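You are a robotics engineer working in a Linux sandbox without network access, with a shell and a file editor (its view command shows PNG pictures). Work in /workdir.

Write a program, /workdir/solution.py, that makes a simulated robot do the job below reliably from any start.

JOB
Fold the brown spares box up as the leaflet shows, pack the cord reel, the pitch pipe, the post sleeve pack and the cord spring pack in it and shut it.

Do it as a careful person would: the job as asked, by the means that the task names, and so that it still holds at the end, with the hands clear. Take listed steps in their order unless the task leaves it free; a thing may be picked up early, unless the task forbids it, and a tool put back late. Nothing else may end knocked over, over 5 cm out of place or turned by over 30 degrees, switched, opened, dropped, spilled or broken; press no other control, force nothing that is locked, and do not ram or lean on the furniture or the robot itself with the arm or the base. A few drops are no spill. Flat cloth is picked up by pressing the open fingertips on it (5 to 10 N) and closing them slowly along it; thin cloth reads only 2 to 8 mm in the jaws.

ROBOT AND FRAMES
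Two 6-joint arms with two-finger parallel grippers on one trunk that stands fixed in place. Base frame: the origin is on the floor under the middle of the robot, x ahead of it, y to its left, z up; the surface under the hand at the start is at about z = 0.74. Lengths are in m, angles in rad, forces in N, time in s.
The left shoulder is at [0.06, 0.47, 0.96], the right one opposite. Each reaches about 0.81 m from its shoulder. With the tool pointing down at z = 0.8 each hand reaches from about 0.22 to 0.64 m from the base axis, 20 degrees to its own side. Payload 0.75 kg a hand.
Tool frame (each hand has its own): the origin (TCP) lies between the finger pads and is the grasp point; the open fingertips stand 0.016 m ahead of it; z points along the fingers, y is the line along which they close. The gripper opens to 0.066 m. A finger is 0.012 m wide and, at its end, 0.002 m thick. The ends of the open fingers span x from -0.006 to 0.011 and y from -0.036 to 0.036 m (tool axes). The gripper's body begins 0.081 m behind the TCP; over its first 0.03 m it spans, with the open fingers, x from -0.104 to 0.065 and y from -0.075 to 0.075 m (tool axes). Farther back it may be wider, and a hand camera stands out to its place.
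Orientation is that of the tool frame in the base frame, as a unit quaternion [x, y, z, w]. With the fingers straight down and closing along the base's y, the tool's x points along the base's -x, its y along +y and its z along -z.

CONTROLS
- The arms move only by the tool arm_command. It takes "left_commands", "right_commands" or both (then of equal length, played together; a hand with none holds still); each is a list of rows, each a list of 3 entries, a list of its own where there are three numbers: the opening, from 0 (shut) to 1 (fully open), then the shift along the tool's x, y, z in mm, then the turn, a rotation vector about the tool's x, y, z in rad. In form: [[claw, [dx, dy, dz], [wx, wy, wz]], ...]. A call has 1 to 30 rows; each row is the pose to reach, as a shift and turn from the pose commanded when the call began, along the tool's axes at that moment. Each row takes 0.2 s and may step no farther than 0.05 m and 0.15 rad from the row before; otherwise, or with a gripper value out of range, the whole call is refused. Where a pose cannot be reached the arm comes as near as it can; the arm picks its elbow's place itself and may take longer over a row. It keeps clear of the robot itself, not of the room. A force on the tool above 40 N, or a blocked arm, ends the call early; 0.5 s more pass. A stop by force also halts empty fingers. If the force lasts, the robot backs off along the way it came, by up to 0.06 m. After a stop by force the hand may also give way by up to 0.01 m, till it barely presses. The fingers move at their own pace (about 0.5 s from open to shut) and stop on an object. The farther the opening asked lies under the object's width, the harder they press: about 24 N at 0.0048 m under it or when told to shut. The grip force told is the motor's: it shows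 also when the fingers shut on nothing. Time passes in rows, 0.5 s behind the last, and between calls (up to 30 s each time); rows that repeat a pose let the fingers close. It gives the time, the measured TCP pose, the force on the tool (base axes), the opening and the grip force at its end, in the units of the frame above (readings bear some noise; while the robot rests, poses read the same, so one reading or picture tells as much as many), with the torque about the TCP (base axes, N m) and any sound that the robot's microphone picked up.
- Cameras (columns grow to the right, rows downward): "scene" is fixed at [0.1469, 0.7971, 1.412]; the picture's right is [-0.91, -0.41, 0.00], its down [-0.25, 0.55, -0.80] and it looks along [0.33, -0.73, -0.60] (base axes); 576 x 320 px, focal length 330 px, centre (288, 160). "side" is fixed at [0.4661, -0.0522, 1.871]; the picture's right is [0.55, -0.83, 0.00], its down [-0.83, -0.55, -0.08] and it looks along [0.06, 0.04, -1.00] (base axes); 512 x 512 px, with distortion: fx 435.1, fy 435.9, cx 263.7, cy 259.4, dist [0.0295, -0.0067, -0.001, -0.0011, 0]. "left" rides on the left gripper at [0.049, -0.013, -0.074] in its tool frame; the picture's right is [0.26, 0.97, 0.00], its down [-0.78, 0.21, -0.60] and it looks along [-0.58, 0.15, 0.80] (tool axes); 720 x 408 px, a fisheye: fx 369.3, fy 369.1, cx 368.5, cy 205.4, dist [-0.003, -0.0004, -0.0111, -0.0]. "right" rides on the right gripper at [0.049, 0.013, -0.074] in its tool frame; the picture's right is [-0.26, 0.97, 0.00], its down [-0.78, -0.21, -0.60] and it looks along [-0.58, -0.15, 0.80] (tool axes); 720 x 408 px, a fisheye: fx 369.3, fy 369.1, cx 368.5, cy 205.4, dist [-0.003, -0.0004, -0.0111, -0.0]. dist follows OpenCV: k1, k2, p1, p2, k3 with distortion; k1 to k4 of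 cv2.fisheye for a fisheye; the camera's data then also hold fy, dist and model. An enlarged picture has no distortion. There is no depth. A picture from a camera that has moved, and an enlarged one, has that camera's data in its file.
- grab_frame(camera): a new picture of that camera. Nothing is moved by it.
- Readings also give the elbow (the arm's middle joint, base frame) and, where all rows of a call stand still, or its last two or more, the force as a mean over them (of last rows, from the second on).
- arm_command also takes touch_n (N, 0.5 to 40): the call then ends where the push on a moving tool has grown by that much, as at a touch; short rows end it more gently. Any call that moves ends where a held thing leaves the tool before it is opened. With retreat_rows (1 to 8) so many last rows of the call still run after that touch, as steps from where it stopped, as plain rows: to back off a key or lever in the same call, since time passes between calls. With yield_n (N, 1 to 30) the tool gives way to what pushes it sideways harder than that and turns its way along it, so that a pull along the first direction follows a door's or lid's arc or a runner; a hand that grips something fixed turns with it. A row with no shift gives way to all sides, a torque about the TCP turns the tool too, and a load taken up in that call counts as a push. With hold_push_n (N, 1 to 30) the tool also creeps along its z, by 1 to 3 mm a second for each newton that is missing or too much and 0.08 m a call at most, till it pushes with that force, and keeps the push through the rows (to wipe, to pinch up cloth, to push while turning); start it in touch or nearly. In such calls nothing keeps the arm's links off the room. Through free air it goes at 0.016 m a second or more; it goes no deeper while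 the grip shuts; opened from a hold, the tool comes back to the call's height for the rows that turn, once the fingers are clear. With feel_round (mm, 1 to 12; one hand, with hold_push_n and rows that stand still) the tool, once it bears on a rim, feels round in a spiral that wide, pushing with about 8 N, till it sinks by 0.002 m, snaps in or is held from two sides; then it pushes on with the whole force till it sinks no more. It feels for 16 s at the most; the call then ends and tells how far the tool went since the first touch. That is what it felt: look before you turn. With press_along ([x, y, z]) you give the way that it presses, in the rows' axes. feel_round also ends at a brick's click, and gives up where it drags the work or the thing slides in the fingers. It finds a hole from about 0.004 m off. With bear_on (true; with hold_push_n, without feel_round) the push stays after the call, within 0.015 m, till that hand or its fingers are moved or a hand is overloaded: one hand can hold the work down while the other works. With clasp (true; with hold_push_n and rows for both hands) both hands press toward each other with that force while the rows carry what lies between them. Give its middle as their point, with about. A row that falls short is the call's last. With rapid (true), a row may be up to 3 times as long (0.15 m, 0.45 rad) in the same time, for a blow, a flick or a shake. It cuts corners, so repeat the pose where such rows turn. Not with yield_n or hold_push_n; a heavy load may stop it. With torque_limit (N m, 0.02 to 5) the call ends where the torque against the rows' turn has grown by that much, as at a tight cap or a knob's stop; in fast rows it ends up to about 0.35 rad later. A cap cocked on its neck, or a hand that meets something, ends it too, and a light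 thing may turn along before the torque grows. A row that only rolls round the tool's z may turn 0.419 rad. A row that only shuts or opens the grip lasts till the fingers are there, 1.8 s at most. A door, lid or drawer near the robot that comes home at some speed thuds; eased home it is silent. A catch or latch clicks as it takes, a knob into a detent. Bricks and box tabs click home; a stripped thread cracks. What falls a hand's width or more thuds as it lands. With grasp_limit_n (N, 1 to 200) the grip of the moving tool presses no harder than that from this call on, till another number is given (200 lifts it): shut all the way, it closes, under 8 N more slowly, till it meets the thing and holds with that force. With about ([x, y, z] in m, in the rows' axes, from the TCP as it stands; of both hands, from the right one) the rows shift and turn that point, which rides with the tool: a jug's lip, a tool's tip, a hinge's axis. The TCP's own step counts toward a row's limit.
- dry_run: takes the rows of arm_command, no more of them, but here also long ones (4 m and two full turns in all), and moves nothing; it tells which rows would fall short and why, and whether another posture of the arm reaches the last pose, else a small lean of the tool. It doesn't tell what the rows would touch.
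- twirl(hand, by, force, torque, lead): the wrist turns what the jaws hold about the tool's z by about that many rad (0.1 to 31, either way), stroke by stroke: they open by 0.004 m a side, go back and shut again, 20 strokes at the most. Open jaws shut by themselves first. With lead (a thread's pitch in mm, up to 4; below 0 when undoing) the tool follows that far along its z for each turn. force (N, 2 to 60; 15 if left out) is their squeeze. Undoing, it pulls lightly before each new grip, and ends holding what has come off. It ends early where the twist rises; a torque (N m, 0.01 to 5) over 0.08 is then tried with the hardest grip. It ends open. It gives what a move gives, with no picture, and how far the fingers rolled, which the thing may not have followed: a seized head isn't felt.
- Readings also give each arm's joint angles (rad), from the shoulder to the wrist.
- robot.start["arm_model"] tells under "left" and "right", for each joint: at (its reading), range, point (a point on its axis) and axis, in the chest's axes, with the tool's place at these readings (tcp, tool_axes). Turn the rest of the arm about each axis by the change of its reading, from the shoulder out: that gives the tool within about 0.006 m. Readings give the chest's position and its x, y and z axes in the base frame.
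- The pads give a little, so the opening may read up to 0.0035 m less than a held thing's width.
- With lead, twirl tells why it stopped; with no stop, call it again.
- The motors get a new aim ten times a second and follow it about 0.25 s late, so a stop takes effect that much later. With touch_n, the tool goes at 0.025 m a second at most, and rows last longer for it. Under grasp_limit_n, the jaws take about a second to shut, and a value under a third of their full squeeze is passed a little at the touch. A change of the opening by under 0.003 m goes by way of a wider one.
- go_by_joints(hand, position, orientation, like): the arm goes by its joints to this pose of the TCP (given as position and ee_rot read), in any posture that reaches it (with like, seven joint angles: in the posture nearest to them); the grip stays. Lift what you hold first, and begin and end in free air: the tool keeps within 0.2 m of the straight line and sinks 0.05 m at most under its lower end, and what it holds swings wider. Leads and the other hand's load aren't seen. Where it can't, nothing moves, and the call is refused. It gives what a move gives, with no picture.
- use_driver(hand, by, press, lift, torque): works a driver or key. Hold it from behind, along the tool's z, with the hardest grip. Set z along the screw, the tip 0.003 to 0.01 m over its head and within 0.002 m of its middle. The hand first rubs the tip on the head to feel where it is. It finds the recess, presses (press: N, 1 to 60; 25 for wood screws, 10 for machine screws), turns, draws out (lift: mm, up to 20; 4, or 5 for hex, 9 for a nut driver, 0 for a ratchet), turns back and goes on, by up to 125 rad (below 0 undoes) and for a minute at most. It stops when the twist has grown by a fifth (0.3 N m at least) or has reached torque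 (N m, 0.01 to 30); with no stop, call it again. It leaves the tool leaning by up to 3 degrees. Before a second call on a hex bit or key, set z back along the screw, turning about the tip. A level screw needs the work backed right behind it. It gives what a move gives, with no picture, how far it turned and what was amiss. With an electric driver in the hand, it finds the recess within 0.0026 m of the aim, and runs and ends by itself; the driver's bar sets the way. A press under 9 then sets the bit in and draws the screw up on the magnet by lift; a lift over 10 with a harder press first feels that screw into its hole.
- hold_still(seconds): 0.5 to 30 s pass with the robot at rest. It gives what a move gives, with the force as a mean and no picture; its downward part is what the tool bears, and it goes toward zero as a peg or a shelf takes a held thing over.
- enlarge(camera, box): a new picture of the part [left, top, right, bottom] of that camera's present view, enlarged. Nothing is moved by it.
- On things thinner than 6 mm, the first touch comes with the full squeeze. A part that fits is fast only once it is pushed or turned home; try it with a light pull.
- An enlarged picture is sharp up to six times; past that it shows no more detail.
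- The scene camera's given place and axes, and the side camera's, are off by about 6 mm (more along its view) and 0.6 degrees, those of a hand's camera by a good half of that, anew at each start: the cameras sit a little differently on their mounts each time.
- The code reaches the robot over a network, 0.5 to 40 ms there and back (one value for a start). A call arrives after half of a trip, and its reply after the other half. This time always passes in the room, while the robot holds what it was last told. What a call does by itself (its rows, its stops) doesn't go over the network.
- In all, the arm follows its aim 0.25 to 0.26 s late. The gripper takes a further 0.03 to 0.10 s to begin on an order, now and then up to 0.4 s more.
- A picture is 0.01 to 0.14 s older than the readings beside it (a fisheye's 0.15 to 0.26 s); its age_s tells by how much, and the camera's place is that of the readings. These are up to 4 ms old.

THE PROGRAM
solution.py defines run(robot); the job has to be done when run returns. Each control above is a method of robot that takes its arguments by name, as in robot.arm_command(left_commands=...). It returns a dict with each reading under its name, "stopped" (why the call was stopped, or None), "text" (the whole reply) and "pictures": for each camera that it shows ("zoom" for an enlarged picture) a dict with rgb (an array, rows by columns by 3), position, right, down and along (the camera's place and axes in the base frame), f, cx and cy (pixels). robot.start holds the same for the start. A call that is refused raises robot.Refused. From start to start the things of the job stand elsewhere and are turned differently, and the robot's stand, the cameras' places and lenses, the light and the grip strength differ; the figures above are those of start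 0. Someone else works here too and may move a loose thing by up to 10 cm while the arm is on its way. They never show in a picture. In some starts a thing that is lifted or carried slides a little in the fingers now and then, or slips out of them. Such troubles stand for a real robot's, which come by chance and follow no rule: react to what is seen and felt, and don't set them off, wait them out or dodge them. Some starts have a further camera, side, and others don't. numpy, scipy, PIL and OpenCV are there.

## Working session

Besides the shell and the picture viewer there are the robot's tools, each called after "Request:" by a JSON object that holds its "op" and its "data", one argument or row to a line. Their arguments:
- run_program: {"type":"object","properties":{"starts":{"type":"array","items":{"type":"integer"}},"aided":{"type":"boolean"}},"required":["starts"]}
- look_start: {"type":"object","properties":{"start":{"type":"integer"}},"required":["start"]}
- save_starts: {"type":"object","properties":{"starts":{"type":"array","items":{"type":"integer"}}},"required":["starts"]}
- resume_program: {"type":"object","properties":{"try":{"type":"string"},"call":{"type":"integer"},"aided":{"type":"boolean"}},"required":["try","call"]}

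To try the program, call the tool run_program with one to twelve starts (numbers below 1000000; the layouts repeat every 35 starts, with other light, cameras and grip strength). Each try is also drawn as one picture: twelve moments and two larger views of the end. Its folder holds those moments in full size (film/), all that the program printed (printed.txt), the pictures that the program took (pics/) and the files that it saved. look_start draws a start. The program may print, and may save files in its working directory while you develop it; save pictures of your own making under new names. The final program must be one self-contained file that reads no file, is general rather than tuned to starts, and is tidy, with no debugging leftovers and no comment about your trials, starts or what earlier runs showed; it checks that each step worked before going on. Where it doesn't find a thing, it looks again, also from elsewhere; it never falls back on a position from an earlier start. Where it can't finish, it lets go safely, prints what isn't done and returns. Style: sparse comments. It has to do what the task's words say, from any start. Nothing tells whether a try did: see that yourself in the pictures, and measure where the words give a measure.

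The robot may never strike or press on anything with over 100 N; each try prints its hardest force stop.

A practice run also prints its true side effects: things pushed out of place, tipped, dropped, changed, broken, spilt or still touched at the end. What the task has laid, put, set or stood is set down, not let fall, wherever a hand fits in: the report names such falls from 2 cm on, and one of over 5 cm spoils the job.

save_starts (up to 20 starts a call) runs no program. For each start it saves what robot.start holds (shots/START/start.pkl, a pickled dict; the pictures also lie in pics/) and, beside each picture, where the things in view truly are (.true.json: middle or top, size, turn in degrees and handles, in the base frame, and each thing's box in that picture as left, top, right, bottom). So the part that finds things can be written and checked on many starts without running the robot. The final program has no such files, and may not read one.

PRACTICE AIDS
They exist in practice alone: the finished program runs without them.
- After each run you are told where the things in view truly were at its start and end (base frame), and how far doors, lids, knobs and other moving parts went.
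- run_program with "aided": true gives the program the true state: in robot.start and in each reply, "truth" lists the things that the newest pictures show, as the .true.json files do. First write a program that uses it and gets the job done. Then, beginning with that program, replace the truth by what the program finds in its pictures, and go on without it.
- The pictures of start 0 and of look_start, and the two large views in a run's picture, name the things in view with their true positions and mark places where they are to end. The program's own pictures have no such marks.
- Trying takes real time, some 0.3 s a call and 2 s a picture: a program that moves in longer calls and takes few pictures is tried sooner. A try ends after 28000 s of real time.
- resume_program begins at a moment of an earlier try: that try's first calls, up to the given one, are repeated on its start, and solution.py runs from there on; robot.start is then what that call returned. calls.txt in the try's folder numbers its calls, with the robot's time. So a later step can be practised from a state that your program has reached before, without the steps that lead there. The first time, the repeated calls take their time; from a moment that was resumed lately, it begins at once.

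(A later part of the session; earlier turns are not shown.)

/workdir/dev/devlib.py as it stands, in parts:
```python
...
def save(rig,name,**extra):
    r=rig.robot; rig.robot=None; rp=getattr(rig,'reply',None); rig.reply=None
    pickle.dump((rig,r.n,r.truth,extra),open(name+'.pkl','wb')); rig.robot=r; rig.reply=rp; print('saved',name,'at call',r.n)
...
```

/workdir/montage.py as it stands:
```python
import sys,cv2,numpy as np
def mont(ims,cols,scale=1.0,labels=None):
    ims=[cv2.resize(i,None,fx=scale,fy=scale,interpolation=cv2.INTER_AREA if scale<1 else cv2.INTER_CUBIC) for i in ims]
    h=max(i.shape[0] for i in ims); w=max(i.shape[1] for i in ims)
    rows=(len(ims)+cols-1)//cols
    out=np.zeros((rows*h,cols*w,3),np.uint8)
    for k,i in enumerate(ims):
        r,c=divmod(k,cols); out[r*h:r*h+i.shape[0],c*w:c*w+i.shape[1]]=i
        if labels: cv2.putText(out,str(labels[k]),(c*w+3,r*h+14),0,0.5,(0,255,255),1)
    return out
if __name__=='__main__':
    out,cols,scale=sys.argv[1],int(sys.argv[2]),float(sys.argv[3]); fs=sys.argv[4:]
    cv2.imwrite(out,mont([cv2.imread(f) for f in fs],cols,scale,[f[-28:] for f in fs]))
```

```bash
cd /workdir && cat src/c_view.py src/f_pack.py dev/devlib.py; cat log.sh lg.sh /tmp/k2.py
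```

```text
# ---------------------------------------------------------------- cameras

class View:
    def __init__(self, picture, arm, name):
        self.name, self.arm, self.data = name, arm, picture
        self.rgb = picture['rgb']
        u, _, vt = np.linalg.svd(np.column_stack([picture['right'], picture['down'], picture['along']]))
        self.told = A(picture['position'], float), u @ vt
        self.mount_error = np.zeros(6)
        if arm is not None:
            self.motors, self.load = arm.motors.copy(), arm.load(arm.motors)
            p, R = arm.chain(self.motors)[:2]
            self.mount = R.T @ (self.told[0] - p), R.T @ self.told[1]
        self.place(None)
        image = cv2.GaussianBlur(self.rgb.astype(np.float32), (0, 0), 0.6)
        self.red, self.bright = image[..., 0], image.max(2)
        self.warm = np.log((image[..., 0] + 3) / (image[..., 1] + 3))

    def pose_with(self, errors):
        if self.arm is None:
            errors = self.mount_error if errors is None else errors
            return self.told[0] + errors[:3], rot(errors[3:]) @ self.told[1]
        errors = self.arm.errors if errors is None else errors
        p, R = self.arm.chain(self.motors + self.arm.offset(self.motors, errors, self.load))[:2]
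        return p + R @ (self.mount[0] + errors[10:13]), R @ rot(errors[13:16]) @ self.mount[1]

    def place(self, errors):
        self.p, self.R = self.pose_with(errors)

    def project(self, points, pose=None):
        p, R = (self.p, self.R) if pose is None else pose
        v = (points - p) @ R
        x, y, z = v[..., 0], v[..., 1], v[..., 2]
        d, model = self.data, self.data.get('model')
        if model == 'fisheye':
            r = np.hypot(x, y) + 1e-12
            t = np.minimum(np.arctan2(r, z), 1.35)
            k = d['dist']
            scale = t * (1 + t ** 2 * (k[0] + t ** 2 * (k[1] + t ** 2 * (k[2] + t ** 2 * k[3])))) / r
            x, y = x * scale, y * scale
        else:
            z = np.maximum(z, 1e-3)
            x, y = np.clip(x / z, -3, 3), np.clip(y / z, -3, 3)
            if model == 'radial':
                k1, k2, p1, p2, k3 = d['dist']
                r2 = np.minimum(x * x + y * y, 2.5)
                scale = 1 + r2 * (k1 + r2 * (k2 + r2 * k3))
                x, y = (x * scale + 2 * p1 * x * y + p2 * (r2 + 2 * x * x),
                        y * scale + p1 * (r2 + 2 * y * y) + 2 * p2 * x * y)
        return np.stack([d['f'] * x + d['cx'], d.get('fy', d['f']) * y + d['cy']], -1)

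    @staticmethod
    def sample(image, uv):
        return map_coordinates(image, [uv[..., 1], uv[..., 0]], order=1, cval=np.nan)


HALF_OUTLINE = [(0, -193.3), (35.8, -193.3), (37.9, -196.1), (68.8, -196.1), (70.8, -193.3), (90.7, -193.3),
                (93.6, -137.8), (97.8, -137.8), (99.7, -142.3), (135.4, -142.3), (145.3, -122.3), (145.3, -83.4),
                (147.3, -83.4), (147.3, 83.4), (145.3, 83.4), (145.3, 121.5), (135.4, 141.2), (99.7, 141.2),
                (96.2, 137.8), (92, 138.5), (92.3, 144), (100.1, 145.2), (109, 151.2), (117.2, 160.5),
                (126.1, 173.9), (134.5, 190.6), (134.5, 276.5), (92, 293.3), (92, 300.3), (86.6, 300.3),
                (75, 342.5), (0, 342.5)]
OUTLINE = A(HALF_OUTLINE + [(-x, y) for x, y in HALF_OUTLINE[::-1]]) * MM


def outline_samples(step=0.006):
    points, normals = [], []
    for a, b in zip(OUTLINE[:-1], OUTLINE[1:]):
        length = np.linalg.norm(b - a)
        n = int(length / step + 0.5) if length > 0.009 else 0
        for k in range(n):
            points.append([*(a + (b - a) * (k + 0.5) / n), CARD])
            normals.append([(b - a)[1] / length, -(b - a)[0] / length, 0])
    return A(points), A(normals)


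def placed(pose, points):
    """Box axes to base frame; pose is x, y and yaw."""
    return np.asarray(points) @ rot_z(pose[2]).T + [pose[0], pose[1], TABLE]


def find_outline(view, points, normals, reach):
    """Searches across the expected outline for the step from card to table."""
    uv = view.project(points)
    along = view.project(points + np.cross(Z, normals) * MM) - uv
    n = along[:, ::-1] * [1, -1] / (np.linalg.norm(along, axis=1)[:, None] + 1e-9)
    n *= np.sign(np.sum(n * (view.project(points + normals * MM) - uv), 1))[:, None]
    s = np.arange(-reach - 8, reach + 8.1, 0.5)
    line = uv[:, None] + n[:, None] * s[None, :, None]
    warm, bright, red = (view.sample(image, line) for image in (view.warm, view.bright, view.red))
    k = np.arange(16, len(s) - 16)
    likely = (warm[:, k - 6] > 0.05) & (warm[:, k + 14] < warm[:, k - 6] - 0.25) & (warm[:, k + 14] < -0.05)
    likely &= (bright[:, k - 6] > 60) & (bright[:, k + 14] > 0.3 * bright[:, k - 6])
    score = np.nan_to_num(red[:, k - 2] - red[:, k + 2])
    best = (score * likely).argmax(1)
    i = np.flatnonzero(((score * likely).max(1) > 12) & (best > 0) & (best < len(k) - 1))
    a, b, c = (score[i, best[i] + d] for d in (-1, 0, 1))
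    shift = s[k][best[i]] + np.clip(0.25 * (a - c) / (a - 2 * b + c - 1e-9), -0.5, 0.5)
    return i, uv[i] + n[i] * shift[:, None], n[i]


def gauss_newton(residuals, x, spread, scale, rounds=4):
    """Robust fit; spread is the standard deviation of a zero-mean prior on x."""
    for _ in range(rounds):
        r = residuals(x)
        J = np.column_stack([(residuals(x + d) - r) / 1e-5 for d in np.eye(len(x)) * 1e-5])
        w = 1 / (1 + (r / scale) ** 2) / scale ** 2
        H = J.T @ (J * w[:, None]) + np.diag(1 / spread ** 2)
        x = x - np.linalg.solve(H, J.T @ (w * r) + x / spread ** 2)
    return x, H


ARM_SPREAD = A([0.015] * 3 + [0.03] * 3 + [0.002, 0.003, 0.005, 0.005] + [0.003] * 3 + [0.007] * 3)
MOUNT_SPREAD = A([0.008] * 3 + [0.01] * 3)


def calibrate(rig, views, pose):
    """Fits the blank's place and the errors of joints and cameras to the outline in all views."""
    points, normals = outline_samples()
    names = sorted({v.name for v in views})
    by_hand = {v.name: v.arm is not None for v in views}
    spread = np.concatenate([[0.05, 0.05, 0.2]] + [ARM_SPREAD if by_hand[n] else MOUNT_SPREAD for n in names])
    ends = np.cumsum([3] + [16 if by_hand[n] else 6 for n in names])
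    part = {n: slice(a, b) for n, a, b in zip(names, ends, ends[1:])}
    x = np.zeros(len(spread))
    for reach in (40, 30, 20, 12, 6, 4):
        at = pose + x[:3]
        found = []
        for v in views:
            v.place(x[part[v.name]])
            found.append(find_outline(v, placed(at, points), normals @ rot_z(at[2]).T,
                                      reach if v.arm else max(4, reach // 3)))

        def residuals(x):
            world = placed(pose + x[:3], points)
            return np.concatenate([np.sum((v.project(world[i], v.pose_with(x[part[v.name]])) - uv) * n, 1)
                                   for v, (i, uv, n) in zip(views, found)])
        x = gauss_newton(residuals, x, spread, max(1.0, reach / 5), 2)[0]
    for arm in rig.arms:
        if arm.name in part:
            arm.errors = x[part[arm.name]].copy()
            arm.aim_q = arm.aim_q + arm.offset(arm.aim_q)
            arm.aim = arm.tip(arm.aim_q)
    rig.mount_errors = {n: x[part[n]] for n in names if not by_hand[n]}
    for v in views:
        v.place(x[part[v.name]])
    return pose + x[:3], np.median(np.abs(residuals(x))), [len(f[0]) for f in found]


# ---------------------------------------------------------------- packing

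class Item:
    def __init__(self, name, size, round):
        self.name, self.size, self.round = name, A(size) * MM, round
        self.p, self.yaw = None, 0.0


class Packer:
    def __init__(self, rig):
        self.rig = rig

    def put(self, item, box, slot):
        rig = self.rig
        arm = rig.left if item.p[1] > 0 else rig.right
        side = np.sign(arm.side * box.along(1, 0)[1])
        to = box.at(side * 43, slot * 34, 3)
        across = box.along(1, 0) if item.round else box.along(0, 1)
        down = frame(-Z, across)
        down = max((down, down * [-1, -1, 1]), key=lambda R: R[:, 0] @ (box.along(0, 1) - Y * arm.side))
        way = item.p - arm.shoulder
        up = leaning(np.degrees(np.arctan2(way[1], way[0])), 0, 60 * arm.side) if item.round else frame(-Z, rot_z(item.yaw)[:, 1])
        up = min((up, up * [-1, -1, 1]), key=lambda R: abs(arm.solve(item.p, R)[5] - 0.5 * arm.solve(to, down)[5]) if arm.solve(item.p, R) is not None else 9)
        low = Z * 0.006
        rig.travel({arm: Goal(item.p + Z * 0.035, up, 1)}, height=0.12)
        rig.settle(arm)
        rig.go(arm, item.p + low, speed=0.06)
        rig.go(arm, grip=0, wait=4)
        print('grip', item.name, arm.width)
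        rig.go(arm, item.p + low + Z * 0.065, speed=0.1, carrying=True)
        rig.move({arm: [Goal(to + low + Z * 0.062, down)]}, carrying=True)
        rig.settle(arm)
        rig.go(arm, to + low, force=-Z, speed=0.06, carrying=True, wait=1)
        print('down', arm.width, box.local(arm.pose[0]))
        rig.go(arm, grip=(item.size[1] + 0.008) / FULL_OPEN, force=0 * Z, wait=3)
        rig.rise(arm, height=0.12)
import glob,sys,pickle,time,os
exec(''.join(open(f).read() for f in sorted(glob.glob('/workdir/src/*.py'))))
np.set_printoptions(precision=4,suppress=True,linewidth=170)
class Spy:
    """wraps the robot: counts calls, keeps the truth"""
    def __init__(s,robot,n=0): s.r=robot; s.start=robot.start; s.Refused=robot.Refused; s.n=n; s.truth={}; s.fresh=set(); s.note(robot.start)
    def note(s,r):
        if r.get('truth'): s.fresh=set()
        for t in r.get('truth') or []:
            k=t['name'].replace('brown spares box ',''); s.truth[k]=t; s.fresh.add(k)
        for l in r.get('text','').split('\n'):
            if not(l.startswith(('left','right','clock','chest','taken','stops so far')) and 'short' not in l or 'times; it has' in l): print('   >>',s.n,l[:250])
        if 'clock' in r: s.clock=r['clock']
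    def __getattr__(s,name):
        def f(**k):
            s.n+=1; r=getattr(s.r,name)(**k); s.note(r); return r
        return f
SHORT={'right side':'RS','left side':'LS','right front ear':'RFE','left front ear':'LFE','right back ear':'RBE','left back ear':'LBE','front wall':'FW','wall top':'WT','inner wall':'IW','back wall':'BW','lid':'LID','lid flap':'FL','right lid wing':'RW','left lid wing':'LW'}
def true_pose(rig):
    T=rig.robot.truth; t=T['brown spares box']; yaw=rad(t['yaw'])
    ks=[k for k in('lid flap','lid','back wall','front wall') if k in rig.robot.fresh and abs(T[k]['pivot'][2]-0.7415)<0.002]
    if ks:
        k=ks[0]; d=(A(T[k]['pivot'])-t['centre'])*(-1 if k=='front wall' else 1); y2=np.arctan2(d[1],d[0])-np.pi/2
        if abs(wrap(y2-yaw))<rad(0.8): yaw+=np.clip(wrap(y2-yaw),-rad(0.5),rad(0.5))
    return A([*t['centre'][:2],yaw])
def state(rig,tag='',cam='scene'):
    if cam: rig.call('grab_frame',camera=cam)
    T=rig.robot.truth
    if not T: return
    t=T['brown spares box']
    print(f'[{rig.robot.n}] {tag} |',' '.join(f"{s}={T[k]['now']:.1f}" for k,s in SHORT.items() if k in rig.robot.fresh and (abs(T[k]["now"])>=0.5 or k.endswith("side"))),'| box',t['centre'],t['yaw'],t['tilt'])
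def show(rig,a,tag='',box=None):
    p,R=a.pose; e=p-a.aim[0]; o=p*1000; F=a.felt
    if box is not None: B=rot_z(box[2]); o=(p-[box[0],box[1],TABLE])@B*1000; e=e@B; F=F@B
    print(f'  {tag} {a.name} p',o.round(1),'err',(e*1000).round(1),'deg',np.degrees(log_rot(R@a.aim[1].T)).round(1),'F',F.round(0),'w %.1f'%(a.width*1000))
def save(rig,name,**extra):
    r=rig.robot; rig.robot=None; rp=getattr(rig,'reply',None); rig.reply=None
    pickle.dump((rig,r.n,r.truth,extra),open(name+'.pkl','wb')); rig.robot=r; rig.reply=rp; print('saved',name,'at call',r.n)
def restore(robot,path):
    rig,n,truth,extra=pickle.load(open(path,'rb')); rig.robot=Spy(robot,n); rig.__dict__.setdefault('clicks',0); rig.robot.truth={**truth,**rig.robot.truth}; return rig,extra
def quiet(): sys.stdout=open('log.txt','w',buffering=1)
def zoom(rig,p,size=0.3,cam='side'):
    d=rig.cams[cam]; v=View(d,None,cam); uv=v.project(A(p)); r=size/2*d['f']/np.linalg.norm(A(p)-v.p)
    h,w=d['rgb'].shape[:2]
    return rig.look(cam,[int(max(0,uv[0]-r)),int(max(0,uv[1]-r)),int(min(w,uv[0]+r)),int(min(h,uv[1]+r))])
def quick_cal(rig,pose):
    views=[]
    for dx,dy,z,head,lean,roll in((0.33,0.16,0.95,0,0,0),(0.30,0.17,0.88,-40,25,20),(0.42,0.20,0.92,-90,5,0),(0.45,0.2,0.86,-100,30,-25),(0.40,0.17,0.93,-30,10,100),(0.36,0.15,0.84,-30,0,-20)):
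        rig.move({a:[Goal(A([dx,dy*a.side+pose[1]*0.3,z]),leaning(head*a.side,lean,roll*a.side),1)] for a in rig.arms},wait=2)
        views+=[rig.look(a.name) for a in rig.arms]
    views+=[rig.look(c) for c in rig.cams]
    t=time.time(); out=calibrate(rig,views,pose); print('cal',out,pose,time.time()-t)
    for a in rig.arms: print((a.errors*1000).round(1))
    return out[0]
def begin(robot):
    quiet(); rig=Rig(Spy(robot)); rig.cams={c:p for c,p in robot.start['pictures'].items() if c in('scene','side')}
    return rig
def _note(self,tag,arm,cam='side',pic=False,shape=None):
    box=self.box; p=box.local(arm.pose[0]); e=p-box.local(arm.aim[0])
    print(f'  {tag}: p',p.round(1),'err',e.round(1),'F',(box.local(box.at(0,0)+arm.felt*MM)).round(0),'w %.1f N %.0f'%(arm.width*1000,arm.squeeze),end=' ')
    if pic: zoom(self.rig,arm.pose[0],0.3,'scene')
    state(self.rig,'',cam)
Folder.note=_note
def _sync(self,cam='side'):
    state(self.rig,'sync',cam); ang=true_angles(self.rig,self.box.mirror,True); T=self.rig.robot.truth; fr=self.rig.robot.fresh
    box=Box(true_pose(self.rig),self.box.mirror,{**self.box.angles,**ang})
    for k,n in(('lid flap','flap'),('lid','lid'),('left lid wing','lid'),('right lid wing','lid')):
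        if k in fr and not('back wall' in fr and 'lid' in fr) and box.angles.get('lid',0)>3:
            if k=='lid': y,z=box.local(A(T[k]['pivot']))[1:]; box=box.bent(back_wall=np.degrees(np.arctan2(z-1.5,y-86.6)))
            elif k=='lid flap' and 'lid' not in fr:
                P=A(T[k]['pivot']); r=least_squares(lambda a:(box.bent(back_wall=a[0],lid=a[1]).on('lid',0,300.5)-P)*1000,[box.angles['back_wall'],box.angles['lid']]).x
                box=box.bent(back_wall=r[0],lid=r[1])
    self.box=box; print('     model',{k:round(box.angles.get(k,0),1) for k in('back_wall','lid','flap','far_wing','near_wing')})
Folder.sync=_sync

def _grid(x,y,z,step=14):
    ax=[np.linspace(a,b,max(2,int(np.ceil((b-a)/step))+1)) for a,b in(x,y,z)]
    P=np.stack(np.meshgrid(*ax,indexing='ij'),-1); m=np.ones(P.shape[:3],bool); m[1:-1,1:-1,1:-1]=False
    return P[m]*MM
BODY=np.vstack([_grid((-25,22),(-75,75),(-130,-97)),_grid((-107,-55),(-22,22),(-145,-105)),_grid((-55,-25),(-15,15),(-150,-120)),_grid((27,62),(-30,30),(-125,-88)),_grid((-28,25),(-30,30),(-235,-130),20)])
def hand_cloud(arm,q,grip):
    p,R=arm.tip(q); o=grip*33; F=[]
    for d in(0,12,25,40,55,75,97):
        w=6+min(d,60)*0.3; t=2+min(d,75)*0.38
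        for s in(-1,1):
            for x in(-w,0,w):
                F+=[(x,s*(o+d*0.08),-d),(x,s*(o+t),-d)]
    P=np.vstack([A(F)*MM,BODY])@R.T+p
    pts=arm.chain(q)[2]; e,w=pts[2],pts[3]; ax=unit(w-e); u=unit(cross(ax,Z)); v=cross(ax,u)
    fore=A([e+(w-e)*s+0.035*(u*np.cos(a)+v*np.sin(a)) for s in np.linspace(0,1.08,12) for a in np.arange(6)*np.pi/3])
    return np.vstack([P,fore])
from scipy.spatial import cKDTree
_play=Rig.play
def _watched(self,rows,**k):
    w=self.__dict__.setdefault('watch',{})
    for i in range(len(next(iter(rows.values())))):
        C={a:hand_cloud(a,rows[a][i][4],rows[a][i][2]) if a in rows else hand_cloud(a,a.aim_q,a.grip) for a in self.arms}
        d=cKDTree(C[self.left]).query(C[self.right],distance_upper_bound=0.1)[0].min()
        P=np.vstack(list(C.values()))
        plat=np.hypot(np.maximum(P[:,0]-0.18,0),np.maximum(P[:,2]-0.833,0)).min()
        foot=(P[:,0]-(P[:,2]-TABLE)*0.45)[np.abs(P[:,1])<0.4].max(initial=0)
        low=min(c[84:,2].min() for c in C.values())-TABLE
        for key,val in(('hands',d),('plat',plat),('-foot',-foot),('body z',low),('elbow',min(rows[a][i][4][2] for a in rows)/1e3*100),('q4',min(rows[a][i][4][4] for a in rows)/10)):
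            w[key]=min(w.get(key,9),val)
    return _play(self,rows,**k)
if 'WATCH' not in os.environ or os.environ['WATCH']=='1': Rig.play=_watched
def watch(rig,tag=''):
    print('  watch',tag,{k:round(float(v)*1000) for k,v in rig.__dict__.get('watch',{}).items()}); rig.watch={}
class Fake:
    Refused=RuntimeError
    def __init__(s):
        s.arms={n:Arm(n) for n in('left','right')}; s.cmd={}; s.g={}; s.truth={}; s.n=0; s.t=0
        for n,a in s.arms.items():
            R=leaning(-30*a.side,0); s.cmd[n]=(A([0.33,0.25*a.side,0.9]),R); s.g[n]=1
        s.start=s.reply()
    def reply(s):
        r={'stopped':None,'text':''}
        for n,a in s.arms.items():
            p,R=s.cmd[n]; q=a.solve(p+R@TIP,R)
            if q is None: q=s.__dict__[n]
            s.__dict__[n]=q; j=np.insert(q*a.signs,2,0)
            r.update({n+'_position':p,n+'_ee_rot':Rotation.from_matrix(R).as_quat(),n+'_joint angles':j,n+'_grip_width':s.g[n]*0.066,n+'_contact_force':[0,0,0]})
        return r
    def arm_command(s,**k):
        s.n+=1
        for n in s.arms:
            if n+'_commands' in k:
                rows=k[n+'_commands']; g,d,w=rows[-1]; p,R=s.cmd[n]; s.cmd[n]=(p+R@A(d)*MM,R@rot(w)); s.g[n]=g
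        s.t+=0.5+0.2*len(rows)
        return s.reply()
    def hold_still(s,seconds): s.t+=seconds; return s.reply()
def fake(x=0.39,y=0.10,turn=0):
    rig=Rig(Fake()); rig.settle=lambda *a,**k:None
    f=Folder(rig,Box([0,0,np.pi]).moved_to(x,y,turn)); f.note=lambda *a,**k:None; f.sync=lambda *a,**k:None
    return rig,f
def closeup(rig,cam,p,px=60):
    v=rig.look(cam) if cam not in rig.__dict__.setdefault('_v',{}) else rig._v[cam]
    rig._v[cam]=v; arm=v.arm
    v.motors,v.load=arm.motors.copy(),arm.load(arm.motors); v.place(None)
    u,w=v.project(A(p)); return rig.look(cam,[int(max(0,u-px)),int(max(0,w-px*0.6)),int(min(720,u+px)),int(min(408,w+px*0.6))])

def true_angles(rig,mirror,fresh=False):
    out={}
    for k,t in rig.robot.truth.items():
        if k in SHORT and (not fresh or k in rig.robot.fresh):
            n=k.replace('lid wing','wing').replace('lid flap','flap').replace('right','far' if mirror>0 else 'near').replace('left','near' if mirror>0 else 'far').replace(' ','_')
            out[n]=t['now']
    return out
def box_cloud(box,step=6):
    P={}
    for n,(_,_,_,o) in PANELS.items():
        o=A(o,np.float32); g=np.stack(np.meshgrid(np.arange(o[:,0].min(),o[:,0].max()+step,step),np.arange(o[:,1].min(),o[:,1].max()+step,step)),-1).reshape(-1,2)
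        g=A([q for q in g if cv2.pointPolygonTest(o,(float(q[0]),float(q[1])),True)>-1.5]); M,t=box.placing(n)
        P[n]=np.c_[g,np.full(len(g),1.5)]@M.T+t
    return P
def near_box(rig,box):
    P=box_cloud(box); out=[]
    for a in rig.arms:
        C=hand_cloud(a,a.aim_q,a.grip)[36:]; T=cKDTree(C)
        d,n=min((T.query(p)[0].min(),n) for n,p in P.items()); out.append(f'{a.name}:{n} {d*1000:.0f}')
    return ' '.join(out)
TRAY={**{f'{s}_{p}':90 for s in('far','near') for p in('side','front_ear','back_ear')},'front_wall':90,'wall_top':90,'inner_wall':90}

ITEMS=[('cord reel',(50,50,22),True),('pitch pipe',(53,53,18),True),('post sleeve pack',(70,42,20),False),('cord spring pack',(62,36,18),False)]
def true_items(T):
    out=[]
    for n,sz,r in ITEMS:
        i=Item(n,sz,r); i.p=A([*T[n]['centre'][:2],TABLE]); i.yaw=rad(T[n]['yaw']); out.append(i)
    return out
def park_arm(rig,*arms):
    rig.rise(*arms,height=0.15); rig.swing({a:Goal(A([0.32,0.33*a.side,0.93]),leaning(-25*a.side,0)) for a in arms})
d=/workdir/runs/$(ls -t /workdir/runs | head -1); echo $d; cat $d/log.txt | cut -c1-${1:-220}
./log.sh 260 | sed 's/[LR]S=\(9[01]\|89\).. //g; s/[LR]FE=89.. //g; s/FW=89.. WT=9[34].. IW=85.. //; s/[LR]BE=8[5-8].. //g; s/np.float64//g' | grep -v '^     model'
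import sys; sys.path.insert(0,'/workdir/dev'); sys.path.insert(0,'/workdir')
import solution; from solution import *
rig,f=fake(*eval(sys.argv[1]) if len(sys.argv)>1 else (0.415,0.047))
def note(tag,arm,*a,**k):
    w={k:round(float(v)*1000) for k,v in rig.__dict__.get('watch',{}).items()}; rig.watch={}
    print(f'{str(tag):10}',*[f'{k}={v}' for k,v in w.items()],'|',f.box.local(arm.aim[0]).round(0),'z',(f.box.local(f.box.at(0,0)+arm.aim[1][:,2]*MM)).round(2),'x',(f.box.local(f.box.at(0,0)+arm.aim[1][:,0]*MM)).round(1), 'q',arm.aim_q.round(1), near_box(rig,k['shape']) if 'shape' in k else '')
f.note=note
prog(f)
```

Request:
{"op": "resume_program", "data": {
  "try": "054_start5",
  "call": 284,
  "aided": true
}}

```text
start 5: the program ran to its end; ended at 594 s after 181 calls; force stops 0; side effects: none; picture: runs/056_start5/film.png
truly, at the start (base frame, m): brown spares box middle [0.419, 0.119, 0.741], turned -172.0 degrees; cord reel middle [0.348, 0.378, 0.751], turned 176.0 degrees; brown spares box inside top [0.419, 0.117, 0.743], turned -172.0 degrees; pitch pipe middle [0.539, 0.362, 0.749], turned -23.0 degrees; post sleeve pack middle [0.317, -0.304, 0.75], turned -81.0 degrees; cord spring pack middle [0.388, -0.306, 0.749], turned -107.0 degrees; brown spares box right lid wing middle [0.34, -0.117, 0.741], turned to 0.0 degrees (shut 90.0, open 0.0); brown spares box right back ear middle [0.314, -0.009, 0.741], turned to 0.0 degrees (shut 90.0, open 0.0); brown spares box lid middle [0.45, -0.098, 0.741], turned to 0.0 degrees (shut 90.0, open 0.0); brown spares box back wall middle [0.435, 0.008, 0.741], turned to -0.0 degrees (shut 90.0, open 0.0); brown spares box front wall middle [0.403, 0.23, 0.741], turned to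 -0.0 degrees (shut 90.0, open 0.0); brown spares box wall top middle [0.398, 0.259, 0.741], turned to -0.0 degrees (shut 90.0, open 0.0); brown spares box right front ear middle [0.282, 0.213, 0.741], turned to -0.0 degrees (shut 90.0, open 0.0); brown spares box inner wall middle [0.394, 0.287, 0.741], turned to -0.0 degrees (shut 90.0, open 0.0); brown spares box lid flap middle [0.465, -0.199, 0.741], turned to 0.0 degrees (shut 90.0, open 0.0); brown spares box right side middle [0.298, 0.102, 0.741], turned to 0.0 degrees (shut 90.0, open 0.0)
truly, at the end (base frame, m): brown spares box middle [0.356, 0.004, 0.741], turned -90.0 degrees; cord reel middle [0.395, 0.048, 0.754], turned 73.0 degrees; brown spares box inside top [0.358, 0.004, 0.743], turned -90.0 degrees; pitch pipe middle [0.327, 0.05, 0.752], turned -131.0 degrees; post sleeve pack middle [0.396, -0.036, 0.753], turned -90.0 degrees; cord spring pack middle [0.325, -0.038, 0.752], turned -91.0 degrees; brown spares box left side middle [0.357, 0.1, 0.767], turned to 91.5 degrees (shut 90.0, open 0.0); brown spares box right side middle [0.356, -0.092, 0.767], turned to 91.5 degrees (shut 90.0, open 0.0); brown spares box right back ear middle [0.441, -0.063, 0.766], turned to 88.0 degrees (shut 90.0, open 0.0); brown spares box left back ear middle [0.44, 0.071, 0.766], turned to 88.6 degrees (shut 90.0, open 0.0); brown spares box right front ear middle [0.273, -0.062, 0.766], turned to 89.6 degrees (shut 90.0, open 0.0); brown spares box right lid wing middle [0.499, -0.098, 0.859], turned to 61.2 degrees (shut 90.0, open 0.0); brown spares box left lid wing middle [0.499, 0.105, 0.859], turned to 61.1 degrees (shut 90.0, open 0.0); brown spares box wall top middle [0.273, 0.004, 0.792], turned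 to 93.1 degrees (shut 90.0, open 0.0); brown spares box inner wall middle [0.277, 0.004, 0.767], turned to 86.1 degrees (shut 90.0, open 0.0); brown spares box front wall middle [0.27, 0.004, 0.767], turned to 89.5 degrees (shut 90.0, open 0.0)
truly, parts that move: brown spares box right lid wing turns from 90 (shut) to 0 (open) degrees: 0 at the start, 0 to 110.4 on the way, 61.2 at the end; brown spares box right back ear turns from 90 (shut) to 0 (open) degrees: 0 at the start, 0 to 89.6 on the way, 88 at the end; brown spares box lid turns from 90 (shut) to 0 (open) degrees: 0 at the start, -0.2 to 60 on the way, 50.6 at the end; brown spares box back wall turns from 90 (shut) to 0 (open) degrees: -0 at the start, -1.1 to 89.5 on the way, 76.8 at the end; brown spares box front wall turns from 90 (shut) to 0 (open) degrees: -0 at the start, -0 to 89.5 on the way, 89.5 at the end; brown spares box wall top turns from 90 (shut) to 0 (open) degrees: -0 at the start, -0 to 93.9 on the way, 93.1 at the end; brown spares box right front ear turns from 90 (shut) to 0 (open) degrees: -0 at the start, -0 to 89.6 on the way, 89.6 at the end; brown spares box inner wall turns from 90 (shut) to 0 (open) degrees: -0 at the start, -0 to 86.1 on the way, 86.1 at the end
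```

```bash
cd /workdir && ./lg.sh; ls runs/056_start5/pics | tail -30
```

```text
/workdir/runs/056_start5
  tipped: p [ 78.6 -39.7  76.8] err [-1.3 -0.  -4. ] F [ 8.  6. -2.] w 2.0 N 23 [289]  | BW=1.9 | box [0.4, 0.047, 0.77] 180.0 15
  under: p [ 56.1 306.5  98.5] err [-1.9 -0.6 -3.6] F [-1.  1. -5.] w 0.0 N 18 [293]  | BW=14.2 LID=12.9 FL=2.5 | box [0.403, 0.048, 0.743] 179.0 1
  steep: p [ 58.9  61.  226.3] err [ 0.9  0.8 -2.2] F [-5.  5.  1.] w 0.0 N 18 [297]  | BW=45.9 LID=60.0 FL=2.5 | box [0.405, 0.047, 0.742] 180.0 0
  rest: p [ 56.  323.4 140.2] err [-2.  -2.2 -2.2] F [ 8. -1. -3.] w 0.0 N 18 [300]  | BW=18.8 LID=28.8 FL=1.4 | box [0.405, 0.047, 0.742] 180.0 0
  low: p [ 56.2 146.9  19.5] err [-1.8  0.3  0. ] F [-7.  5.  3.] w 0.0 N 18 [303]  | BW=29.6 LID=44.2 | box [0.405, 0.047, 0.742] 180.0 0
  holder: p [ 94.9 -41.5  24.5] err [-0.5 -1.9 -4.2] F [-2. -3.  7.] w 2.0 N 22 [307]  | RBE=89.6 LBE=89.6 BW=89.5 LID=27.9 | box [0.406, 0.05, 0.742] 179.0 0
  up: p [52.4 80.9 44.3] err [-5.6 -9.5  1.4] F [-3.  6.  1.] w 0.0 N 19 [309]  | RBE=89.6 LBE=89.6 BW=89.5 LID=27.8 | box [0.406, 0.05, 0.742] 179.0 0
  rest: p [ 56.4 256.  146.2] err [-1.6 -0.6 -5.2] F [-1.  0. -4.] w 0.0 N 18 [312]  | BW=43.9 LID=31.0 FL=1.1 | box [0.406, 0.05, 0.741] 179.0 0
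[314] sync | BW=43.7 LID=31.0 FL=1.1 | box [0.383, 0.01, 0.741] 170.0 0
  watch  {'hands': 72, 'plat': 101, '-foot': -573, 'body z': 35, 'elbow': 89, 'q4': 47}
  before: p [117.8 154.7 149.6] err [-3.2  0.2 -1.4] F [ 3. -2.  4.] w 65.7 N 0 [317]  | BW=43.7 LID=31.0 FL=1.1 | box [0.383, 0.01, 0.741] 170.0 0
  pinched: p [116.5 154.6 145.8] err [-4.5  0.1 -5.2] F [ 3. -1.  3.] w 2.0 N 23 [319]  | BW=42.1 LID=31.3 FL=1.1 | box [0.383, 0.01, 0.741] 170.0 0
  bent: p [ 80.7 129.  153.8] err [-0.4  0.3 -4.3] F [ 8. -9. -1.] w 2.0 N 23 [323]  | BW=43.4 LID=31.0 FL=1.1 LW=110.3 | box [0.383, 0.009, 0.741] 170.0 0
  free: p [112.5 136.  219.2] err [-0.8  0.4 -7.9] F [-9.  8. -5.] w 33.0 N 0 [327]  | BW=43.8 LID=26.2 FL=1.1 LW=60.7 | box [0.383, 0.008, 0.741] 170.0 0
[328] sync | BW=43.8 LID=26.2 FL=1.1 LW=60.7 | box [0.383, 0.008, 0.741] 170.0 0
  before: p [-120.6  162.7  149.7] err [ 0.4 -1.   1.6] F [-1. -1.  3.] w 65.9 N 0 [331]  | LID=26.2 FL=1.1 RW=0.7 | box [0.383, 0.008, 0.741] 170.0 0
  pinched: p [-120.2  162.9  148. ] err [ 0.8 -0.8 -0.1] F [-2.  2.  2.] w 2.0 N 23 [333]  | LID=27.1 FL=1.1 RW=0.6 | box [0.383, 0.008, 0.741] 170.0 0
  bent: p [-84.7 137.9 157.7] err [-3.6 -0.7  0.4] F [-5.  7. -0.] w 2.0 N 23 [337]  | LID=28.5 FL=1.1 RW=110.4 | box [0.383, 0.009, 0.742] 170.0 1
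  free: p [-115.   151.1  225.6] err [-1.7  0.1  0.1] F [ 0.  1. -5.] w 33.0 N 0 [341]  | BW=42.0 LID=28.4 FL=1.1 RW=60.4 | box [0.384, 0.008, 0.741] 170.0 0
[342] sync | BW=42.0 LID=28.4 FL=1.1 RW=60.4 | box [0.384, 0.008, 0.741] 170.0 0
  before: p [-41.  185.5 205. ] err [-1.   1.4  1.2] F [-0. -1.  3.] w 65.9 N 0 [345]  | BW=42.0 LID=28.4 FL=1.1 RW=60.4 | box [0.384, 0.008, 0.741] 170.0 0
  pinched: p [-40.3 186.2 202.8] err [-0.3  2.1 -1. ] F [-1.  2.  1.] w 2.0 N 23 [347]  | BW=40.6 LID=28.7 FL=1.6 RW=60.4 | box [0.384, 0.008, 0.742] 170.0 0
  bent: p [-40.  230.5 146.4] err [ 0.  -3.4 -0.5] F [0. 3. 1.] w 2.1 N 23 [351]  | LID=19.6 FL=111.5 RW=60.4 LW=60.7 | box [0.383, 0.007, 0.742] 170.0 0
  free: p [-60.1 140.2 225.6] err [-1.4 -1.1 -0.7] F [-2. 10. -3.] w 33.0 N 0 [355]  | BW=36.2 LID=27.7 FL=61.3 RW=60.4 | box [0.383, 0.007, 0.741] 170.0 0
[356] sync | BW=36.2 LID=27.7 FL=61.3 RW=60.4 | box [0.383, 0.007, 0.741] 170.0 0
  watch  {'hands': 69, 'plat': 60, '-foot': -522, 'body z': 80, 'elbow': 82, 'q4': 57}
saved b at call 356
  park: p [-23.1 346.7 213.1] err [0.1 0.4 3.1] F [ 6. -5.  1.] w 33.0 N 0 [358]  | BW=36.2 FL=61.3 LW=60.6 | box [0.383, 0.007, 0.741] 170.0 0
  turned: p [100.  -39.9  25.7] err [ 2.3 -1.8 -2.9] F [ 7. -4.  4.] w 2.0 N 23 [360]  | BW=36.3 LW=60.6 | box [0.386, 0.003, 0.742] -90.0 0
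[361] sync | BW=36.3 LW=60.6 | box [0.386, 0.003, 0.742] -90.0 0
[364] sync | BW=36.4 LID=27.7 LW=60.6 | box [0.386, 0.003, 0.741] -90.0 0
  up: p [ 94.2 -36.2 148.2] err [-0.5 -2.2 -1.8] F [-0.  1. -4.] w 30.0 N 0 [365]  | BW=36.4 LID=27.7 LW=60.6 | box [0.386, 0.003, 0.741] -90.0 0
[367] sync | RW=60.4 LW=60.6 | box [0.386, 0.003, 0.741] -90.0 0
grip cord reel 0.0487
down 0.0487 [42.469  33.6311 11.818 ]
  cord reel: p [ 42.   33.6 119.2] err [-1.  -0.4 -0.8] F [-4.  3. -4.] w 57.7 N 0 [383]  | BW=36.4 LID=27.7 FL=61.3 LW=60.6 | box [0.386, 0.003, 0.741] -90.0 0
grip pitch pipe 0.0505
down 0.0505 [ 44.2726 -36.4672  11.3985]
  pitch pipe: p [ 42.6 -34.9 118.1] err [-0.4 -0.9 -1.9] F [ 1. -1. -4.] w 60.6 N 0 [399]  | BW=35.1 LW=58.3 | box [0.386, 0.003, 0.741] -90.0 0
grip post sleeve pack 0.0405
down 0.0405 [-41.6026  34.7504  11.6069]
  post sleeve pack: p [-41.   34.6 119.7] err [ 2.   0.6 -0.3] F [-1. -1. -4.] w 50.4 N 0 [417]  | WT=93.7 IW=85.5 BW=35.1 LID=27.5 FL=61.3 RW=60.4 | box [0.386, 0.003, 0.741] -90.0 0
grip cord spring pack 0.035
down 0.035 [-44.1138 -34.1152   8.106 ]
  cord spring pack: p [-44.5 -33.9 114.9] err [-1.5  0.1 -5.1] F [-3. -2. -5.] w 44.0 N 0 [433]  | BW=35.1 RW=60.4 | box [0.386, 0.003, 0.741] -90.0 0
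[436] sync | RW=60.4 LW=58.3 | box [0.386, 0.003, 0.741] -90.0 0
saved a at call 436
  beside: p [122.6 162.4 148.3] err [ 0.7 -0.8 -2.7] F [ 1.  0. -5.] w 0.0 N 18 [442]  | BW=35.1 LID=27.5 FL=61.3 RW=60.4 LW=58.3 | box [0.386, 0.003, 0.741] -90.0 0
  clamped: p [108.  103.7 163.5] err [ 1.8  0.8 -0.3] F [-4.  9. -3.] w 0.0 N 18 [445]  | BW=55.0 LID=34.8 FL=61.3 RW=60.4 LW=59.0 | box [0.386, 0.002, 0.741] -90.0 0
  clamped: p [-104.8  104.9  163.2] err [ 1.4  2.  -0.6] F [ 4.  9. -2.] w 0.0 N 17 [446]  | BW=55.0 LID=34.8 FL=61.3 RW=60.4 LW=59.0 | box [0.386, 0.002, 0.741] -90.0 0
  (70, 34, 86): p [100.8  50.7 159.6] err [2.8 0.4 1. ] F [-3.  8. -3.] w 0.0 N 18 [448]  | BW=71.4 LID=43.0 FL=61.3 RW=60.4 LW=59.0 | box [0.386, 0.002, 0.741] -90.0 0
  (80, 36, 100): p [ 98.9  24.9 146. ] err [ 8.4  4.8 -0.2] F [ 4.  8. -3.] w 0.0 N 18 [450]  | BW=75.1 LID=51.0 FL=61.3 RW=60.4 LW=72.9 | box [0.386, 0.002, 0.741] -90.0 0
  (90, 40, 102): p [100.2   8.3 142.1] err [10.8 17.7 17.5] F [ 8. 11.  8.] w 0.0 N 18 [452]  | BW=75.7 LID=51.5 FL=61.3 RW=67.7 LW=70.5 | box [0.372, 0.002, 0.741] -90.0 0
  (91, 50, 102): p [102.3   5.5 130.8] err [12.9 27.9 26.9] F [19.  6. 22.] w 0.0 N 18 [454]  | BW=76.4 LID=51.4 FL=61.3 RW=68.0 LW=69.4 | box [0.37, 0.002, 0.741] -89.0 0
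  (91, 60, 102): p [104.1   0.8 108.2] err [14.7 30.7 24.8] F [20.  8. 21.] w 0.0 N 18 [456]  | RBE=89.2 LBE=89.2 BW=76.8 LID=50.6 FL=61.3 RW=74.8 LW=77.1 | box [0.365, 0.003, 0.741] -90.0 0
  (90, 70, 102): p [ 91.  -32.3  67.5] err [1.6 0.2 3.6] F [-1.  1.  2.] w 0.0 N 18 [458]  | FW=89.5 WT=93.1 IW=86.1 RW=61.2 LW=61.1 | box [0.356, 0.004, 0.741] -90.0 0
  in: p [-86.8 -30.1  66.7] err [2.6 2.3 2.8] F [1. 2. 3.] w 0.0 N 17 [460]  | FW=89.5 WT=93.1 IW=86.1 RW=61.2 LW=61.1 | box [0.356, 0.004, 0.741] -90.0 0
  free: p [127.  -31.   79.4] err [ 1.2 -0.4  2.8] F [-4.  5. -5.] w 0.0 N 18 [463]  | FW=89.5 WT=93.1 IW=86.1 RW=61.2 LW=61.1 | box [0.356, 0.004, 0.741] -90.0 0
[464] sync | FW=89.5 WT=93.1 IW=86.1 RW=61.2 LW=61.1 | box [0.356, 0.004, 0.741] -90.0 0
[465] sync | FW=89.5 WT=93.1 IW=86.1 RW=61.2 LW=61.1 | box [0.356, 0.004, 0.741] -90.0 0
saved d at call 465
505_zoom.json
505_zoom.png
506_side.json
506_side.png
507_side.json
507_side.png
509_side.json
509_side.png
512_side.json
512_side.png
514_side.json
514_side.png
516_side.json
516_side.png
518_side.json
518_side.png
520_side.json
520_side.png
521_zoom.json
521_zoom.png
522_side.json
522_side.png
524_zoom.json
524_zoom.png
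525_side.json
525_side.png
526_side.json
526_side.png
527_scene.json
527_scene.png
```

View /workdir/runs/056_start5/film.png

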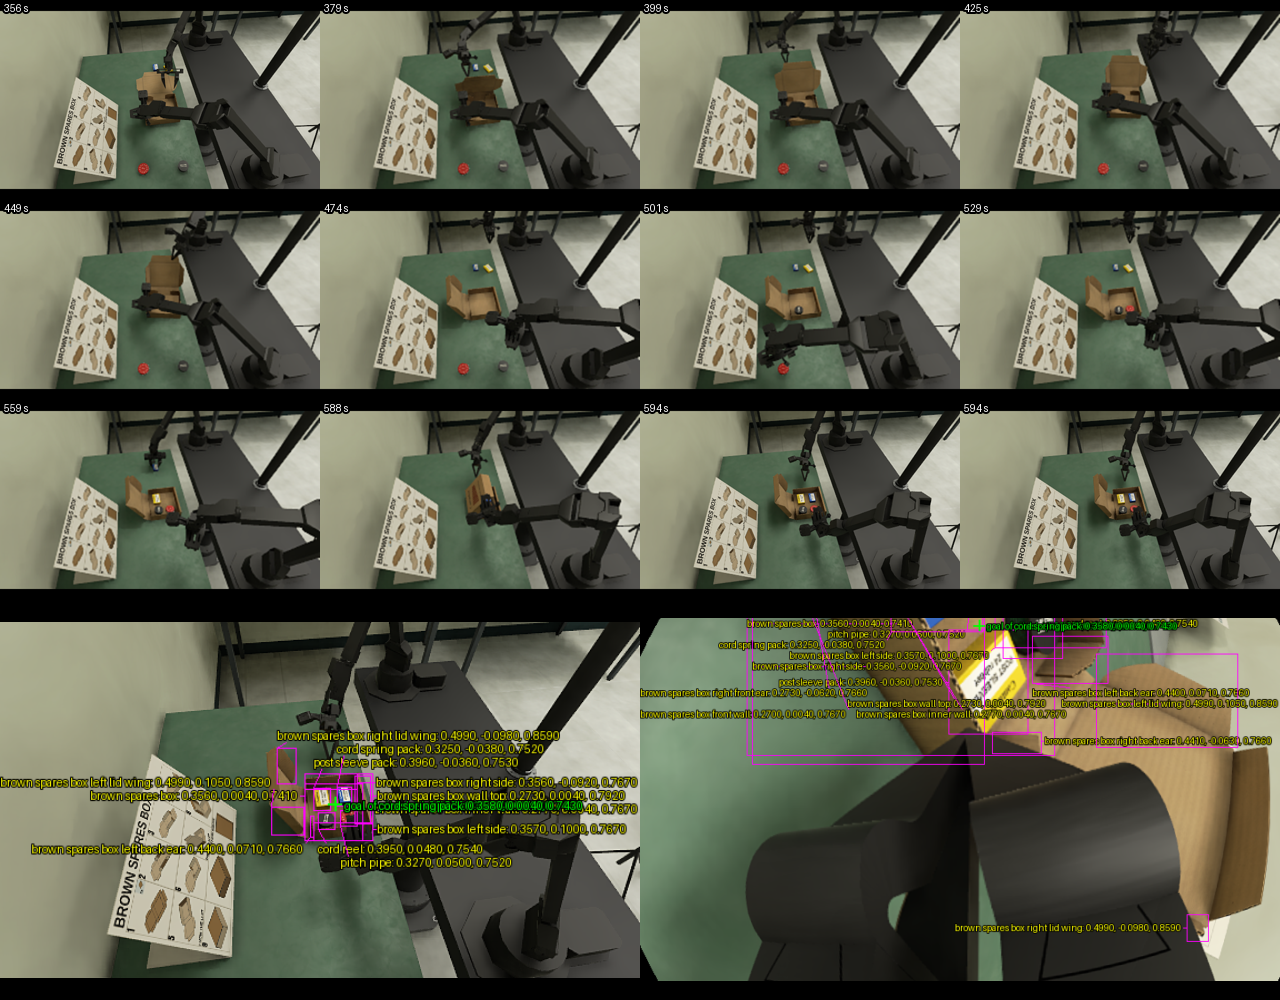

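```bash
cd /workdir && P=runs/056_start5/pics && python3 montage.py v/m.png 3 1.0 $P/505_zoom.png $P/521_zoom.png $P/524_zoom.png && python3 - <<'E'
from PIL import Image
P='/workdir/runs/056_start5/pics/'
ims=[Image.open(P+f'{n}_side.png').crop((180,150,380,350)).resize((500,500),Image.LANCZOS) for n in (506,509,512,514,516,518)]
W=Image.new('RGB',(1500,1000))
for k,i in enumerate(ims): W.paste(i,(k%3*500,k//3*500))
W.save('/workdir/v/m2.png')
E
```

```text
(no output)
```

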